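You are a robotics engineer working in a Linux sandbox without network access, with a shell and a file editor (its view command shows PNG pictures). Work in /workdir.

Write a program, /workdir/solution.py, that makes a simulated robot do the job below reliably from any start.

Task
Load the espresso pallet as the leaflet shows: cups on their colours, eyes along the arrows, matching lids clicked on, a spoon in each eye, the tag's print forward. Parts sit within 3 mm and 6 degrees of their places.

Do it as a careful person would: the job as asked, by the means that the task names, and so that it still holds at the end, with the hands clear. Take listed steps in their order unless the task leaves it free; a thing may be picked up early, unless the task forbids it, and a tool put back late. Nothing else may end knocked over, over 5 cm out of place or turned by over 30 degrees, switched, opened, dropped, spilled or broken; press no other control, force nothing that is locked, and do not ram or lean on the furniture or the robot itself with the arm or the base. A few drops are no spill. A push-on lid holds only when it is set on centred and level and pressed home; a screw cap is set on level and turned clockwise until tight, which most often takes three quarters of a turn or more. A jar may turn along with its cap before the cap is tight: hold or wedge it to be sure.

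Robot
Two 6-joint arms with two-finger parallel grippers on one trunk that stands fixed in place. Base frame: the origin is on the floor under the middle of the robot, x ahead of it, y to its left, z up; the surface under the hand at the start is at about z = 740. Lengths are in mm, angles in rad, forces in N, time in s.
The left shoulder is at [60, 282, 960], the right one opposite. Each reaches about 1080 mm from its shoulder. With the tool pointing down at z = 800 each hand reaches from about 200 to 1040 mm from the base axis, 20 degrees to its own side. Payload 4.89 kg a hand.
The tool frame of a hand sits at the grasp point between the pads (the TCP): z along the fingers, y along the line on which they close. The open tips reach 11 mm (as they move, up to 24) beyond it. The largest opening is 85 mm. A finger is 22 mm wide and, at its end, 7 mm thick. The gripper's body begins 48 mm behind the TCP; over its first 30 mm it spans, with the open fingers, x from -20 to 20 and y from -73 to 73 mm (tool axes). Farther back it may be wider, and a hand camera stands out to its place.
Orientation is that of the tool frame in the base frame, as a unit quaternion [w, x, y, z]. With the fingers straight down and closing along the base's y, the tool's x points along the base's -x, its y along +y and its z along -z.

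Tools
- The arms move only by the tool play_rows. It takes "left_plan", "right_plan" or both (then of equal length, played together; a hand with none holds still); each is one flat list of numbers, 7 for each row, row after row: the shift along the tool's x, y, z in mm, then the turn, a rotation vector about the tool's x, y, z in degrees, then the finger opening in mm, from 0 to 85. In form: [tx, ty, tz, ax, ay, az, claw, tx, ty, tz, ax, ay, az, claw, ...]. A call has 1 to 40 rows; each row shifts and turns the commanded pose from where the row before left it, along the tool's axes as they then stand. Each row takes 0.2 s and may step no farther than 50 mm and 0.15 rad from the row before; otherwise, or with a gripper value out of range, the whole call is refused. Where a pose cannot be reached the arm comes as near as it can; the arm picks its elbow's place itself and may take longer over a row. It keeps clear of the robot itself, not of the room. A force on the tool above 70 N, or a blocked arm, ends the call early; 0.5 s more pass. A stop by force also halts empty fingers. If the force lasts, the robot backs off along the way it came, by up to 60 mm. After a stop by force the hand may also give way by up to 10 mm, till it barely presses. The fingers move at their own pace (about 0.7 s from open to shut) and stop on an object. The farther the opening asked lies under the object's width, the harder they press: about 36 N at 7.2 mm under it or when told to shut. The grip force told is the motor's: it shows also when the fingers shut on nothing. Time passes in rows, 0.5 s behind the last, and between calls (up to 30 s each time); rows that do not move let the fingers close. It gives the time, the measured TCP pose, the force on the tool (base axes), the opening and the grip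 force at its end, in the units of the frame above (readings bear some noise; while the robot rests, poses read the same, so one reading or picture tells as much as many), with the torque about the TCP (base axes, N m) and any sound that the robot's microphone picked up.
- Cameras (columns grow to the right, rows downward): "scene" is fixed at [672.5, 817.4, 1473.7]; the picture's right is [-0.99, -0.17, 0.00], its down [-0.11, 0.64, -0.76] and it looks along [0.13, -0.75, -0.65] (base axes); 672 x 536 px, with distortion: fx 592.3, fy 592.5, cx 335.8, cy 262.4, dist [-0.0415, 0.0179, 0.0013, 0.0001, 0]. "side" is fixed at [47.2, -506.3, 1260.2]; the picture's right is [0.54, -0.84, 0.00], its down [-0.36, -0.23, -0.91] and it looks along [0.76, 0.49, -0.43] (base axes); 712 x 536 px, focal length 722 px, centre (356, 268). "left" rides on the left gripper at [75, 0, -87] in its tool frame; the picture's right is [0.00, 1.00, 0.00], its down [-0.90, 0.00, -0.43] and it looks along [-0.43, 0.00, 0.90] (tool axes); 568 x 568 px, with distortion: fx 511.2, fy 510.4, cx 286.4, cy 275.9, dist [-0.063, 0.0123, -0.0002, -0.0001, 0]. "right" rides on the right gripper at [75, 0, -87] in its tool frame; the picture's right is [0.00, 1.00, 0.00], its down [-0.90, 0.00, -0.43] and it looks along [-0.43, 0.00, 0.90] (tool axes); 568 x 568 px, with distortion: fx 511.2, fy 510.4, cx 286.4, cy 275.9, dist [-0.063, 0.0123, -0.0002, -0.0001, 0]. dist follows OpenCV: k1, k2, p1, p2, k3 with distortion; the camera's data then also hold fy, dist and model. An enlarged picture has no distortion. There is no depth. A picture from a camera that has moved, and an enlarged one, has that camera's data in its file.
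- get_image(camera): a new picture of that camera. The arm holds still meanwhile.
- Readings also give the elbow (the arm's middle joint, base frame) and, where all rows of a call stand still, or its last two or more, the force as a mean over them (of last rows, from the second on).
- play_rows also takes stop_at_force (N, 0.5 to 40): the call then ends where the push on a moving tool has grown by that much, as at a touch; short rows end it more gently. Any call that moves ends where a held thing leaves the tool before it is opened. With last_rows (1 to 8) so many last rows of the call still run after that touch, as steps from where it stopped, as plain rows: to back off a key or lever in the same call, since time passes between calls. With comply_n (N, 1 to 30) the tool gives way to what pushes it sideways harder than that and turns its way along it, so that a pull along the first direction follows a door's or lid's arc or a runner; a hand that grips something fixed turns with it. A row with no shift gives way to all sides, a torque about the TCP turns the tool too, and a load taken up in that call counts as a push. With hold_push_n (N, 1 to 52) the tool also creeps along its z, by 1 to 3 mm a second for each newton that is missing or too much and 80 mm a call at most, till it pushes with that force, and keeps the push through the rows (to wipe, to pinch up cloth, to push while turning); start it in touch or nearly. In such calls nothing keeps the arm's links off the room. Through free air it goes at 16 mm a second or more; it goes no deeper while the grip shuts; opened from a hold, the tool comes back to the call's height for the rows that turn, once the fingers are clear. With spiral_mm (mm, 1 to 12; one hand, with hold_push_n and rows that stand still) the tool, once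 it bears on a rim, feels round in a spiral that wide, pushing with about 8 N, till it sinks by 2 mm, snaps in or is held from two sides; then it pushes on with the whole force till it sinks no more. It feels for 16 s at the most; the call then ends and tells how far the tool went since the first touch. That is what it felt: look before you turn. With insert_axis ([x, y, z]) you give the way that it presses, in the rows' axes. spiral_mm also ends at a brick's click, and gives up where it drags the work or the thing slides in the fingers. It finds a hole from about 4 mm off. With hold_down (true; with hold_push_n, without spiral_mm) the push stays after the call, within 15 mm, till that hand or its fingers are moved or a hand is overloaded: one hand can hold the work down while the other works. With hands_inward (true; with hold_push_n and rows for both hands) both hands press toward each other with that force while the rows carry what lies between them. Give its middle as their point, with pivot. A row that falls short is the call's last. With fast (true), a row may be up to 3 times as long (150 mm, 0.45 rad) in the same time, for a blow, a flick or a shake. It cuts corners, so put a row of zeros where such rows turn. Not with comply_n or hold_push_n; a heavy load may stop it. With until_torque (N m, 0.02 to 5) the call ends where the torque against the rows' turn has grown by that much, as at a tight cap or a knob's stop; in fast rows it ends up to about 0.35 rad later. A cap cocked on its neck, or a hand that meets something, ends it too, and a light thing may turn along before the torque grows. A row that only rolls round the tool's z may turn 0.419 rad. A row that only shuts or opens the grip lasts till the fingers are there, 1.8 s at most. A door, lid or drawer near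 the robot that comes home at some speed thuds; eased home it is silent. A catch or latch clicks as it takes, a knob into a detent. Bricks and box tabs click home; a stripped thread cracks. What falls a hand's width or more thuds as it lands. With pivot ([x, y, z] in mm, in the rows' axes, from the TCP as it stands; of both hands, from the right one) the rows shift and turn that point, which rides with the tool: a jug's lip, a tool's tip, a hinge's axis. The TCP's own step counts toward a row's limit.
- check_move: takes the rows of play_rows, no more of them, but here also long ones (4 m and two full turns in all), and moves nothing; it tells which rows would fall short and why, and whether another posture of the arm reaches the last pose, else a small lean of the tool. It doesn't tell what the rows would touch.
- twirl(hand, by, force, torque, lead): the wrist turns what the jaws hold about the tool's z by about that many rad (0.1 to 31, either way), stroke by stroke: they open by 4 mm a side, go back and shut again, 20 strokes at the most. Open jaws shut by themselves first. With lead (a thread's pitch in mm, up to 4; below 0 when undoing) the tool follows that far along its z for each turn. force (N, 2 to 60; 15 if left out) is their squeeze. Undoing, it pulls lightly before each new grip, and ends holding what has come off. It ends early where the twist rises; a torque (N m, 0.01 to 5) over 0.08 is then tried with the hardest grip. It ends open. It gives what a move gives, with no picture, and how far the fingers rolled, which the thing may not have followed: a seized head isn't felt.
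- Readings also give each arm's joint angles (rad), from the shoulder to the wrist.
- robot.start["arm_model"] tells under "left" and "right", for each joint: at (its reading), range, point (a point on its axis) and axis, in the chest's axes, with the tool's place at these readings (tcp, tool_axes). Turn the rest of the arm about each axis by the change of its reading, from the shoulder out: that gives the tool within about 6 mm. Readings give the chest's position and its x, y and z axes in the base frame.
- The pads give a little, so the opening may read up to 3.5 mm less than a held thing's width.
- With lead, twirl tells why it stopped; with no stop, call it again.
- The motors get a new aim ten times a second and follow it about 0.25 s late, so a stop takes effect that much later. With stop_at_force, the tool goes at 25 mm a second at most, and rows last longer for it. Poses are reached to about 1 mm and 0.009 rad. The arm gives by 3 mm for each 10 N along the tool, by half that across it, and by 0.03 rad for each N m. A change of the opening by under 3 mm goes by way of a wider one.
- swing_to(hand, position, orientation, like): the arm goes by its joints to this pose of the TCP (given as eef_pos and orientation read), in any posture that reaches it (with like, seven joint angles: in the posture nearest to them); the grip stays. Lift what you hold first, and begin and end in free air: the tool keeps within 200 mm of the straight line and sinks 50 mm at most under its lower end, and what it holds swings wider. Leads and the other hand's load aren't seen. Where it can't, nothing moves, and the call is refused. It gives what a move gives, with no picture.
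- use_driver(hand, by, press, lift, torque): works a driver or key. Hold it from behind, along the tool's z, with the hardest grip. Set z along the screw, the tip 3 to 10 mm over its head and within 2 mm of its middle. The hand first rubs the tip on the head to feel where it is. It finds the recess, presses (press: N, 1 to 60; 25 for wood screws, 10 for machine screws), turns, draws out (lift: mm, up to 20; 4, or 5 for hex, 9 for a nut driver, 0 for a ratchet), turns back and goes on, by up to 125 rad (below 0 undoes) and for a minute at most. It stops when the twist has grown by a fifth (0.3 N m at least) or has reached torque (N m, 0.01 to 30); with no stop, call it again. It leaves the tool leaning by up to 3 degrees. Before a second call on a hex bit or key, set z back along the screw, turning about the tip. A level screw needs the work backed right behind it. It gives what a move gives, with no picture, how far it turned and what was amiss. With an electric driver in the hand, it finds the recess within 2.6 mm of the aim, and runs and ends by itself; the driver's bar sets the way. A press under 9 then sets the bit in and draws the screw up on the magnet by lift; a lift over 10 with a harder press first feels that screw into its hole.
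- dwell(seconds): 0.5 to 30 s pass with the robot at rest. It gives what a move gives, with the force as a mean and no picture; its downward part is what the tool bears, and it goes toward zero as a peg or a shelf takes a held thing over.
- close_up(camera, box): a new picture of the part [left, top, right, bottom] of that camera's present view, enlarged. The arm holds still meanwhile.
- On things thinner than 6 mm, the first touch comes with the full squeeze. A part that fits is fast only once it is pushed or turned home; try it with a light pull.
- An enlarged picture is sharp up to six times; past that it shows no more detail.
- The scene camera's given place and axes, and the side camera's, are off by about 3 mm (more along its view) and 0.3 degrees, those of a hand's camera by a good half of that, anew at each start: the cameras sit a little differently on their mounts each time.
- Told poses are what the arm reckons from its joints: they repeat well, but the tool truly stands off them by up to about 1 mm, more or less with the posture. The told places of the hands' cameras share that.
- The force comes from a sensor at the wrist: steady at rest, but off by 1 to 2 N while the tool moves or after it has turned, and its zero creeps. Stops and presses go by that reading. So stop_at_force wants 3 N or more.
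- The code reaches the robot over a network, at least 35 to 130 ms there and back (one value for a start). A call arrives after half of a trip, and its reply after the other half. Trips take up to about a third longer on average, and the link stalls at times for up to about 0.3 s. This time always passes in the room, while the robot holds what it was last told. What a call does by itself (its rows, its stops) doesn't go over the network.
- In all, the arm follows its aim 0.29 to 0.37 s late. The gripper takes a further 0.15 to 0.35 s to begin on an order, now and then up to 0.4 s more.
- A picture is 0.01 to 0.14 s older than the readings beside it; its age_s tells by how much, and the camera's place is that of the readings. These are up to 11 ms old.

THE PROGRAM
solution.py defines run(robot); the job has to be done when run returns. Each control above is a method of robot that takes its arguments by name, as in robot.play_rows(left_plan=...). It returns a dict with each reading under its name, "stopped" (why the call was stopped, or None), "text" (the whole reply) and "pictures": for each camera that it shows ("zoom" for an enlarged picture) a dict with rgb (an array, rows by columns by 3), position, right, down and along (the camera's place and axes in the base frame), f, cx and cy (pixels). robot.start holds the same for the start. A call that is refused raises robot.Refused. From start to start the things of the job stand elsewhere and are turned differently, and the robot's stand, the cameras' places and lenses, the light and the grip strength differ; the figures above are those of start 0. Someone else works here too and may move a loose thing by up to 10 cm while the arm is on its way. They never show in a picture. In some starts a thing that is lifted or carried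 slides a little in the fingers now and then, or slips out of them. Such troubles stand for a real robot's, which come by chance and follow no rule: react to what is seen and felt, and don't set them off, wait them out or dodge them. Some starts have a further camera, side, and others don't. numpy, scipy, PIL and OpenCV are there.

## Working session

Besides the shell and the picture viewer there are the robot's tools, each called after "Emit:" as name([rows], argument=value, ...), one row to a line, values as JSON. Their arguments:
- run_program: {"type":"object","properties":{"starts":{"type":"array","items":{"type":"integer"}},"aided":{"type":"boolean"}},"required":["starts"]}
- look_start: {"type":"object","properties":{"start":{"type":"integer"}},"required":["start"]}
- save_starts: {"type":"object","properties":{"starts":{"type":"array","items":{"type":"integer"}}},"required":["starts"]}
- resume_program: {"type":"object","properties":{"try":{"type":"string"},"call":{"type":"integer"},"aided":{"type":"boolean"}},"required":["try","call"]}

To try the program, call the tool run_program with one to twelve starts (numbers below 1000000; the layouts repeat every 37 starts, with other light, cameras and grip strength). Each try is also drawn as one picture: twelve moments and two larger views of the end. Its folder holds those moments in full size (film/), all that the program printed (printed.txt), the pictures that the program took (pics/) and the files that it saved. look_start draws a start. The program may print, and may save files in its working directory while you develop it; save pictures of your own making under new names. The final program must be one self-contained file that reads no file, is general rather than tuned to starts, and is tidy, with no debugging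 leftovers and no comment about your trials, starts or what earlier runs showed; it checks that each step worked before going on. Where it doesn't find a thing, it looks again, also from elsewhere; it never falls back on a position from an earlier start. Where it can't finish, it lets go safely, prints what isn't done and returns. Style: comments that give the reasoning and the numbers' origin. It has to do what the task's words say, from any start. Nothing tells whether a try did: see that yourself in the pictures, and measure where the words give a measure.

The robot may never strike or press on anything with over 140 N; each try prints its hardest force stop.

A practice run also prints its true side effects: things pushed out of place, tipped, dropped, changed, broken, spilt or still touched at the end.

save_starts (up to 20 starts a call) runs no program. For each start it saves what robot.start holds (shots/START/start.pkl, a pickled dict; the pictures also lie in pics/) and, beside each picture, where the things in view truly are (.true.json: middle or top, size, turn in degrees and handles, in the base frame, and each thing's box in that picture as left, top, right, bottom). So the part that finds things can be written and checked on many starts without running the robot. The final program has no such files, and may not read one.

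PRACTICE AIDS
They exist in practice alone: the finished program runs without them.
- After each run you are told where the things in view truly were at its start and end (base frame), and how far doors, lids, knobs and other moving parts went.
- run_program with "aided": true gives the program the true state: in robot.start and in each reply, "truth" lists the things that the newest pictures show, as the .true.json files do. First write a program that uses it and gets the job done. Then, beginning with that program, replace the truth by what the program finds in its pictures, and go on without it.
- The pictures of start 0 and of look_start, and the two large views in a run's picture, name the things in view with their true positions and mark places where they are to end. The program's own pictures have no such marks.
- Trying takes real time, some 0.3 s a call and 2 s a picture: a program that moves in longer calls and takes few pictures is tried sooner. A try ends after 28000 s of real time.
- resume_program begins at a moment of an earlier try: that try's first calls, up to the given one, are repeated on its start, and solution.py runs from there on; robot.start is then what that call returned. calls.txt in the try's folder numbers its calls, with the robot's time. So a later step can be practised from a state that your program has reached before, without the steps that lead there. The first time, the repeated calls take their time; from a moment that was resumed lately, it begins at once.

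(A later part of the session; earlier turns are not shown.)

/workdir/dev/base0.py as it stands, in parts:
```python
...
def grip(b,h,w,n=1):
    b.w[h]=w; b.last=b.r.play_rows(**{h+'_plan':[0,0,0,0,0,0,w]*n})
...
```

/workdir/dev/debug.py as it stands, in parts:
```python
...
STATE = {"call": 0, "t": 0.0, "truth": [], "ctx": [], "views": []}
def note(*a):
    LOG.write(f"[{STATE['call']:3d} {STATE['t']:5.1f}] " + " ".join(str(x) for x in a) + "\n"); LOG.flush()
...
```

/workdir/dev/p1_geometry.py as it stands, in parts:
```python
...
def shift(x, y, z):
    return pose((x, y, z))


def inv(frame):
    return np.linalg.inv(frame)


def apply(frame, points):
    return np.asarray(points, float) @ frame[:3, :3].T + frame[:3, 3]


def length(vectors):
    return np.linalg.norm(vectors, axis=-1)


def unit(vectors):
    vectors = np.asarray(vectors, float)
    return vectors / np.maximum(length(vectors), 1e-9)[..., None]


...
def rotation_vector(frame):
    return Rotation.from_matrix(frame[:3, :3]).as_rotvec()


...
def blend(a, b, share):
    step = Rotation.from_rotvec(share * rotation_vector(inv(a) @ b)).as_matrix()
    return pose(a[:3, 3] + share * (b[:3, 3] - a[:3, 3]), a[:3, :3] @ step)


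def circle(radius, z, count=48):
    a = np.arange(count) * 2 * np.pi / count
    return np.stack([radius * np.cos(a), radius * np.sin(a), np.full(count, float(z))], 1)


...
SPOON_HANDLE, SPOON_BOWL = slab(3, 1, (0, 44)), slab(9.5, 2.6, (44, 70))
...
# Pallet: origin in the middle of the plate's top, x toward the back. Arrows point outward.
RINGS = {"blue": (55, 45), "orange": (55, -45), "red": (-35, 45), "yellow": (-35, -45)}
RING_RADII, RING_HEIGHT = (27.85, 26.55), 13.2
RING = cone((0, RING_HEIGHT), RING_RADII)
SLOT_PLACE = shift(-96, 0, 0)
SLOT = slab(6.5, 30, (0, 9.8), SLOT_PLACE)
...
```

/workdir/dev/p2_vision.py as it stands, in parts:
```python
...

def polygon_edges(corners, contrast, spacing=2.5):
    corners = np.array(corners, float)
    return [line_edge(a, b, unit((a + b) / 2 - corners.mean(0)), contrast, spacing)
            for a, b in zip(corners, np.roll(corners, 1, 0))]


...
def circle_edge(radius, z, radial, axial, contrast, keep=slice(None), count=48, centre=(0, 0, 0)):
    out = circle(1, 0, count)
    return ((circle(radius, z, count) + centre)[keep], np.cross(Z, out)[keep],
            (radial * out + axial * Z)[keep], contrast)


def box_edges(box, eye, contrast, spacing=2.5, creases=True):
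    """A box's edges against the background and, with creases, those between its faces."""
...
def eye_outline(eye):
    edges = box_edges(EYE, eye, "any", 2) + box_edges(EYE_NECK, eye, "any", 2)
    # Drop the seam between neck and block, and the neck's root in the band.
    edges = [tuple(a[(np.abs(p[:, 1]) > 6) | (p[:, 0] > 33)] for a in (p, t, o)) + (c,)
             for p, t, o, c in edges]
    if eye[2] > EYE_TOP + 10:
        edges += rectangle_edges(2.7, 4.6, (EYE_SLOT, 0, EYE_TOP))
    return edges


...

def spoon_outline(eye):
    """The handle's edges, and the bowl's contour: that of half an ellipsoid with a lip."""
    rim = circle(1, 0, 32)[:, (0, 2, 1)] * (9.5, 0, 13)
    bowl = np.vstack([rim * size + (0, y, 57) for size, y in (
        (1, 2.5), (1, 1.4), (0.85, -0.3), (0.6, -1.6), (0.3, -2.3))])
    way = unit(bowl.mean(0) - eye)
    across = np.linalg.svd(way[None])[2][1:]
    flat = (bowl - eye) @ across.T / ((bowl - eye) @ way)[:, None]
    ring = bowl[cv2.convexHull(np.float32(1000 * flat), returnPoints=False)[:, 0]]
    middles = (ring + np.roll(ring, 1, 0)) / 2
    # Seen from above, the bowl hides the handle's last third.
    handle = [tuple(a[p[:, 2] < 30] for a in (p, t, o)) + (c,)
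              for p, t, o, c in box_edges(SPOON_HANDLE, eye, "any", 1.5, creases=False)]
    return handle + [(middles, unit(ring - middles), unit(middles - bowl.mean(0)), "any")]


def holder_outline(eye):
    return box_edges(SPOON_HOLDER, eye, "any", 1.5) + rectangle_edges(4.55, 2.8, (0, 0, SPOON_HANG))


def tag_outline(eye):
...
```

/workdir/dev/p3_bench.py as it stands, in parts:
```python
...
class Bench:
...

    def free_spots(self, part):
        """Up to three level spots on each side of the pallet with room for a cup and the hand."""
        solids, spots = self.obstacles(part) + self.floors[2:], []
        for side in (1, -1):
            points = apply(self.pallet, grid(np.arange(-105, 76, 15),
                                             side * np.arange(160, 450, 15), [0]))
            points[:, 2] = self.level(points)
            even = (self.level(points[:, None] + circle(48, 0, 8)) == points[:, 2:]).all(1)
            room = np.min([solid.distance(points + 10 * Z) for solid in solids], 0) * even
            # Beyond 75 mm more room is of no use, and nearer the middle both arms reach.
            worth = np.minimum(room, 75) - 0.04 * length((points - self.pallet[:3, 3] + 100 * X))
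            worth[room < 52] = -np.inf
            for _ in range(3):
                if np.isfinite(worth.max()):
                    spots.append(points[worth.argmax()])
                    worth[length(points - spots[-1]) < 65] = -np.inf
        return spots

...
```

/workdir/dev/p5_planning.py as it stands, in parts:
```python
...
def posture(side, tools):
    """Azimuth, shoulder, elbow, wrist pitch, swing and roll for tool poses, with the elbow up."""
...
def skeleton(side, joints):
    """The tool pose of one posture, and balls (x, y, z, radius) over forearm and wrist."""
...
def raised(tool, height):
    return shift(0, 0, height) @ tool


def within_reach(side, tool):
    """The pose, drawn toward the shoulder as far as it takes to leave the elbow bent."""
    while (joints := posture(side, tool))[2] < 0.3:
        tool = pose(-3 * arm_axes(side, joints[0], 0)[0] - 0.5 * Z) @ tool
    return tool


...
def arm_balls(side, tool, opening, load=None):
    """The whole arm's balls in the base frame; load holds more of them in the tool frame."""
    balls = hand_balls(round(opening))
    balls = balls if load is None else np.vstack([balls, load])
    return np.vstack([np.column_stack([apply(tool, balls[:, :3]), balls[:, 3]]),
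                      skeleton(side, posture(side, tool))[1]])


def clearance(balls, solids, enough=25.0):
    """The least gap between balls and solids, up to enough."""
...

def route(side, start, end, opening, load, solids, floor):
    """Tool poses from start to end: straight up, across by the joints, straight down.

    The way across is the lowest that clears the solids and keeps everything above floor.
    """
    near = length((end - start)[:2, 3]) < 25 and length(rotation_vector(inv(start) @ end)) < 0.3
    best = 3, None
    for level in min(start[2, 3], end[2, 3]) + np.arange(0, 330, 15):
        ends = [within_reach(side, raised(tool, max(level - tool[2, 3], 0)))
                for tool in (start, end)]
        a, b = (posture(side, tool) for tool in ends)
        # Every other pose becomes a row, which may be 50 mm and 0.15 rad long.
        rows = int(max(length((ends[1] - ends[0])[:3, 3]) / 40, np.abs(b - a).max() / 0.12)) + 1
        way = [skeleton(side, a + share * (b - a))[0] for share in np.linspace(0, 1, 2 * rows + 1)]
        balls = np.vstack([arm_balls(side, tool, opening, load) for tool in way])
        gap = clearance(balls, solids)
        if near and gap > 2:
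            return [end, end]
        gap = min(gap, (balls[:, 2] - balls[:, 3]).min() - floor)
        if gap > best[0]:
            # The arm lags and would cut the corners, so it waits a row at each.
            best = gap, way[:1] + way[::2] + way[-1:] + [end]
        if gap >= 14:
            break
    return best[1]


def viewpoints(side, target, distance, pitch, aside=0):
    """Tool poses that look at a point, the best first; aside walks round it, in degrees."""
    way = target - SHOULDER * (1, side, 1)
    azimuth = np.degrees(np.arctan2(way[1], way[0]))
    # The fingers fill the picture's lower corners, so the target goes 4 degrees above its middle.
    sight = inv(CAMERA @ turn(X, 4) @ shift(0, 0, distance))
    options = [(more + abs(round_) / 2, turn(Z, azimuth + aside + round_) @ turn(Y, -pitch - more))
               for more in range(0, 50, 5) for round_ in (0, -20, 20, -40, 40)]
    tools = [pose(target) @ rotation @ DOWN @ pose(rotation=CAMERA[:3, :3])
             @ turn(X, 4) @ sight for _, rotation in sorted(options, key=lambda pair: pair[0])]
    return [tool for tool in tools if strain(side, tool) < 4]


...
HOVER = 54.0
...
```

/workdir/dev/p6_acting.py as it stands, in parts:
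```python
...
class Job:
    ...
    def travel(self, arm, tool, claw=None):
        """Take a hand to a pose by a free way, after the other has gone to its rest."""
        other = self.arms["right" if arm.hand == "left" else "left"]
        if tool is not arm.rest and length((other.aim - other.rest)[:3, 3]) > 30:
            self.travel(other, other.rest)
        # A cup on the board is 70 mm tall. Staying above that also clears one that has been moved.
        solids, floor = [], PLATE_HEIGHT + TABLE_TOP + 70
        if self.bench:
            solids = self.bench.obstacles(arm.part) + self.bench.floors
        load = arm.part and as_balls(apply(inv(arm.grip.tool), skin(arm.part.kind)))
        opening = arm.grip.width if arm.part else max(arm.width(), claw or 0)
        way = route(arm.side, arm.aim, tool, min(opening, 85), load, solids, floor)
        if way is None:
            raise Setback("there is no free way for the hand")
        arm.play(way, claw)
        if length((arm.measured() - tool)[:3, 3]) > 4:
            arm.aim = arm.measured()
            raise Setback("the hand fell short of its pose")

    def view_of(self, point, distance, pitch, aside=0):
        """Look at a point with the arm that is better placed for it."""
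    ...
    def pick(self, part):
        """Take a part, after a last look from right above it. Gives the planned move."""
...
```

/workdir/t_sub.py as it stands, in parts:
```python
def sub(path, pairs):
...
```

View /workdir/v/a.png

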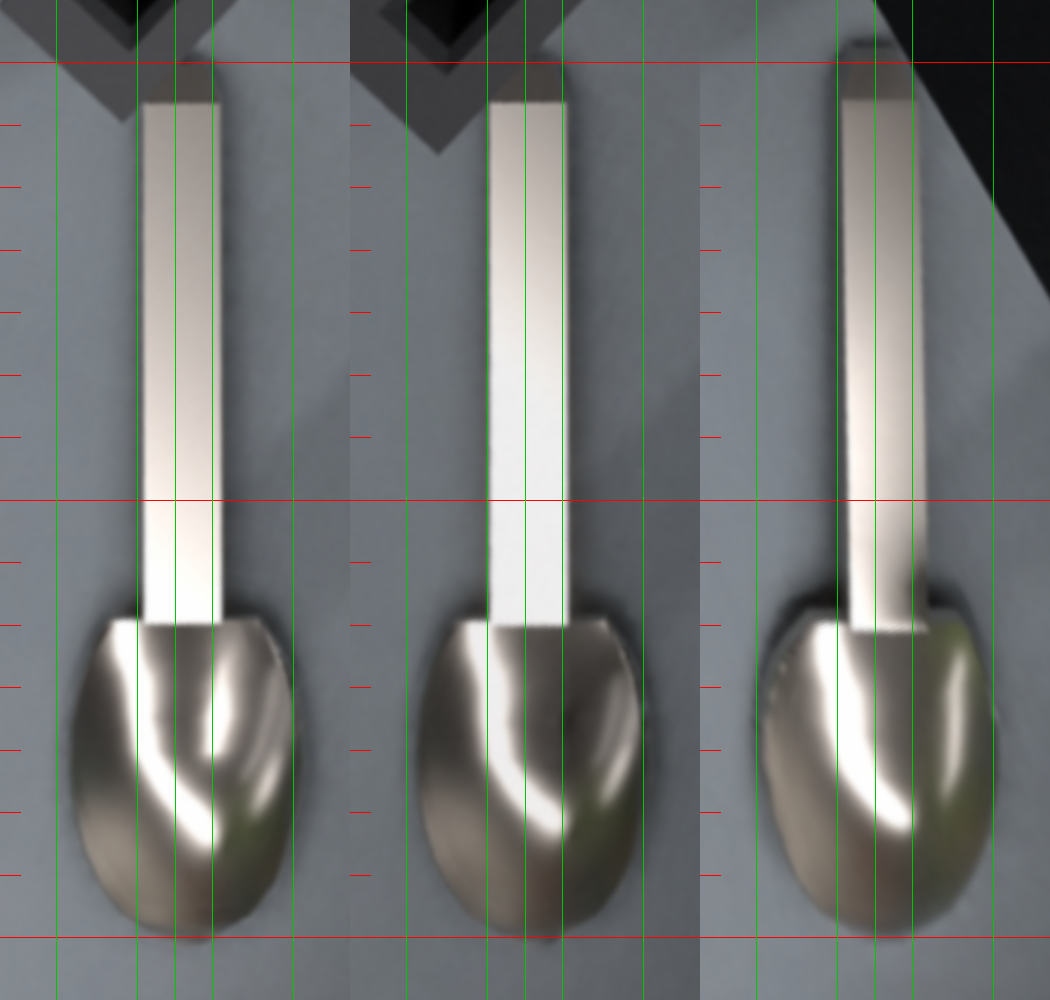

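```bash
cd /workdir; export OMP_NUM_THREADS=1 OPENBLAS_NUM_THREADS=1; grep -h "pallet" runs/010_start*/log.txt | cut -c1-120; for r in 38 44 45 48; do grep -m1 "PLAN blue spoon" runs/010_start$r/log.txt | cut -c1-60; done
cat > e1.py <<'E'
from t_sub import sub
sub('dev/p1_geometry.py',[
('RINGS = {"blue": (55, 45), "orange": (55, -45), "red": (-35, 45), "yellow": (-35, -45)}','RINGS = {"blue": (56, 45), "orange": (56, -45), "red": (-34, 45), "yellow": (-34, -45)}'),
('shift(-96, 0, 0)','shift(-95, 0, 0)')])
sub('dev/p2_vision.py',[
(('def spoon_outline','def holder_outline'),'''def spoon_outline(eye):
    """The handle's edges, and the contour of the bowl: half an ellipsoid, cut off at its root."""
    rim = circle(1, 0, 32)[:, (0, 2, 1)] * (9.3, 0, 15)
    bowl = np.vstack([rim * size + (0, y, 55) for size, y in (
        (1, 2.5), (1, 1.4), (0.85, -0.3), (0.6, -1.6), (0.3, -2.3))])
    bowl[:, 2] = np.maximum(bowl[:, 2], 44.5)
    way = unit(bowl.mean(0) - eye)
    across = np.linalg.svd(way[None])[2][1:]
    flat = (bowl - eye) @ across.T / ((bowl - eye) @ way)[:, None]
    ring = bowl[cv2.convexHull(np.float32(1000 * flat), returnPoints=False)[:, 0]]
    middles = (ring + np.roll(ring, 1, 0)) / 2
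    contour = middles, unit(ring - middles), unit(middles - bowl.mean(0)), "any"
    # Seen along the spoon, the bowl hides the handle's last third.
    shown = 30 if way[2] < -0.6 else 43
    return [trimmed(contour, middles[:, 2] > 44.6)] + [
        trimmed(edge, edge[0][:, 2] < shown)
        for edge in box_edges(SPOON_HANDLE, eye, "any", 1.5, creases=False)]


'''),
('''    edges = [tuple(a[(np.abs(p[:, 1]) > 6) | (p[:, 0] > 33)] for a in (p, t, o)) + (c,)
             for p, t, o, c in edges]
''','''    edges = [trimmed(edge, (np.abs(edge[0][:, 1]) > 6) | (edge[0][:, 0] > 33)) for edge in edges]
'''),
('''def polygon_edges(''','''def trimmed(edge, keep):
    return *(values[keep] for values in edge[:3]), edge[3]


def polygon_edges('''),
('''    return ((circle(radius, z, count) + centre)[keep], np.cross(Z, out)[keep],
            (radial * out + axial * Z)[keep], contrast)
''','''    return trimmed((circle(radius, z, count) + centre, np.cross(Z, out),
                    radial * out + axial * Z, contrast), keep)
''')])
sub('dev/p5_planning.py',[
(('def route(','def viewpoints'),'''def route(side, start, end, opening, load, solids, floor, via=()):
    """Tool poses from start to end: straight up, across by the joints, straight down.

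    The way across is the lowest that clears the solids and keeps everything above floor. Points
    in via bend it sideways.
    """
    near = length((end - start)[:2, 3]) < 25 and length(rotation_vector(inv(start) @ end)) < 0.3
    corners = np.array([start[:3, 3], *via, end[:3, 3]])[:, :2]
    run = np.concatenate([[0], np.cumsum(length(np.diff(corners, axis=0)))])
    best = 3, None
    for level in min(start[2, 3], end[2, 3]) + np.arange(0, 330, 15):
        a, b = (posture(side, within_reach(side, raised(tool, max(level - tool[2, 3], 0))))
                for tool in (start, end))
        # Every other pose becomes a row, which may be 50 mm and 0.15 rad long.
        rows = int(max(np.hypot(run[-1], (end - start)[2, 3]) / 40, np.abs(b - a).max() / 0.12)) + 1
        shares = np.linspace(0, 1, 2 * rows + 1)
        way = np.array([skeleton(side, a + share * (b - a))[0] for share in shares])
        if len(via):
            way[1:-1, :2, 3] = np.transpose([np.interp(shares[1:-1] * run[-1], run, values)
                                             for values in corners.T])
        way = [within_reach(side, tool) for tool in way]
        balls = np.vstack([arm_balls(side, tool, opening, load) for tool in way])
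        gap = clearance(balls, solids)
        if near and gap > 2:
            return [end, end]
        gap = min(gap, (balls[:, 2] - balls[:, 3]).min() - floor)
        if gap > best[0]:
            # The arm lags and would cut the corners, so it waits a row at each.
            best = gap, way[:1] + way[::2] + way[-1:] + [end]
        if gap >= 14:
            break
    return best[1]


''')])
sub('dev/p3_bench.py',[
('''    def free_spots(self''','''    def way_round(self, start, end):
        """Points that lead from one side of the pallet to the other in front of it."""
        a, b = apply(inv(self.pallet), [start, end])[:, 1]
        if a * b > 0 or min(abs(a), abs(b)) < 50:
            return []
        return apply(self.pallet, [(-150, 140 * np.sign(a), 0), (-150, 180 * np.sign(b), 0)])

    def free_spots(self''')])
sub('dev/p6_acting.py',[
('''        way = route(arm.side, arm.aim, tool, min(opening, 85), load, solids, floor)
''','''        # Spoons aren't carried over the loaded cups, since no hand fits down between those.
        spoon = arm.part and arm.part.kind == "spoon"
        via = self.bench.way_round(arm.aim[:3, 3], tool[:3, 3]) if spoon else ()
        way = route(arm.side, arm.aim, tool, min(opening, 85), load, solids, floor, via)
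''')])
E
python e1.py
cat > s1.py <<'E'
def test(job):
    b = job.bench
    b.pallet = b.pallet @ shift(-1, 0, 0)
    rng = np.random.default_rng(int(abs(b.pallet[0, 3] * 1000)))
    for part in b.spoons + [b.tag]:
        move = job.pick(part); arm = job.arms[move.hand]
        play = arm.play
        def dropping(tools, claw=None, **k):
            arm.play = play
            poses = [arm.aim] + list(tools)
            n = int(rng.uniform(.1, .75) * len(tools))
            rows = []
            last = arm.aim
            full = [last]
            for tool in tools:
                last, change = full[-1], inv(full[-1]) @ tool
                count = int(max(length(change[:3, 3]) / 46, length(rotation_vector(change)) / 0.145))
                full += [blend(last, tool, (j + 1) / (count + 1)) for j in range(count + 1)]
            full = full[:41]; n = int(rng.uniform(.08, .7) * len(full))
            for i, (p, q) in enumerate(zip(full, full[1:])):
                c = inv(p) @ q
                rows += [*map(float, c[:3, 3]), *map(float, np.degrees(rotation_vector(c))), 0. if i < n else float(arm.grip.opening)]
            arm.reading = arm.robot.play_rows(**{arm.hand + "_plan": rows}); arm.aim = full[-1]; arm.claw = arm.grip.opening
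            STATE["drop"] = full[min(n + 2, len(full) - 1)][:3, 3]
        arm.play = dropping
        try: job.travel(arm, raised(move.end @ arm.grip.tool, HOVER - 10))
        except Setback: pass
        arm.part = None
        p = STATE["drop"] * (1, 1, 0) + 750 * Z
        note("DROP", part, p - b.pallet[:3, 3])
        for d, pitch, aside in ((330, 0, 0), (330, 15, 40)):
            job.view_of(p, d, pitch, aside)
E
python mk.py 010_start48 $(grep -m1 "PLAN blue spoon" runs/010_start48/log.txt | sed -E 's/\[ *([0-9]+).*/\1/') s1.py
```

```text
[  7  12.8] pallet [815.7  15.  768. ] h-0.1 T0.0 leaflet [1017.9   42.4  740. ] h-8.5 T0.0
[  7  12.4] pallet [866.4  14.8 768. ] h-0.0 T0.0 leaflet [1050.    -9.9  740. ] h-8.0 T0.0
[  7  12.3] pallet [816.3 -35.5 768. ] h-0.2 T0.0 leaflet [989.8 -82.9 740. ] h6.1 T0.0
[  7  13.0] pallet [815.4  14.5 768. ] h-0.0 T0.0 leaflet [993.1 -24.7 740. ] h0.8 T0.0
[  7  12.7] pallet [815.   15.7 768. ] h-0.1 T0.0 leaflet [997.8 -36.5 740. ] h1.5 T0.0
[ 15  29.2] pallet [814.5  65.1 768. ] h0.1 T0.0 leaflet [1024.1   75.5  740. ] h-7.1 T0.0
[156 304.8] PLAN blue spoon right stop [ 766.4 -115.2  752. 
[154 300.7] PLAN blue spoon right final [871.   46.9 791. ] 
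[212 417.1] PLAN blue spoon left final [870.6  97.2 791. ] h
[170 333.2] PLAN blue spoon left final [870.1  99.6 791. ] h
1815 solution.py
```

```bash
cd /workdir && ls && wc -l dev/*.py && cat build.sh && cat s1.py
```

```text
__pycache__
build.sh
built.py
dev
e1.py
lg.sh
mk.py
pics
runs
s1.py
shots
solution.py
start0
t_a.py
t_b.py
t_ba.py
t_bc.py
t_bl.py
t_c.py
t_d.py
t_e.py
t_env.py
t_f.py
t_geo.py
t_h.py
t_hue.py
t_i.py
t_k.py
t_lib.py
t_list.py
t_list2.py
t_m1.py
t_mont.py
t_p.py
t_pk.py
t_slide.py
t_sub.py
t_v.py
t_w.py
v
   98 dev/base0.py
   96 dev/debug.py
  236 dev/p1_geometry.py
  370 dev/p2_vision.py
  129 dev/p3_bench.py
  235 dev/p4_finding.py
  282 dev/p5_planning.py
  467 dev/p6_acting.py
 1913 total
#!/bin/bash
cd /workdir; cat dev/p[0-9]_*.py > solution.py; [ "$1" = final ] || cat dev/debug.py >> solution.py; python -m py_compile solution.py && wc -l solution.py
def test(job):
    b = job.bench
    b.pallet = b.pallet @ shift(-1, 0, 0)
    rng = np.random.default_rng(int(abs(b.pallet[0, 3] * 1000)))
    for part in b.spoons + [b.tag]:
        move = job.pick(part); arm = job.arms[move.hand]
        play = arm.play
        def dropping(tools, claw=None, **k):
            arm.play = play
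            poses = [arm.aim] + list(tools)
            n = int(rng.uniform(.1, .75) * len(tools))
            rows = []
            last = arm.aim
            full = [last]
            for tool in tools:
                last, change = full[-1], inv(full[-1]) @ tool
                count = int(max(length(change[:3, 3]) / 46, length(rotation_vector(change)) / 0.145))
                full += [blend(last, tool, (j + 1) / (count + 1)) for j in range(count + 1)]
            full = full[:41]; n = int(rng.uniform(.08, .7) * len(full))
            for i, (p, q) in enumerate(zip(full, full[1:])):
                c = inv(p) @ q
                rows += [*map(float, c[:3, 3]), *map(float, np.degrees(rotation_vector(c))), 0. if i < n else float(arm.grip.opening)]
            arm.reading = arm.robot.play_rows(**{arm.hand + "_plan": rows}); arm.aim = full[-1]; arm.claw = arm.grip.opening
            STATE["drop"] = full[min(n + 2, len(full) - 1)][:3, 3]
        arm.play = dropping
        try: job.travel(arm, raised(move.end @ arm.grip.tool, HOVER - 10))
        except Setback: pass
        arm.part = None
        p = STATE["drop"] * (1, 1, 0) + 750 * Z
        note("DROP", part, p - b.pallet[:3, 3])
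        for d, pitch, aside in ((330, 0, 0), (330, 15, 40)):
            job.view_of(p, d, pitch, aside)
```

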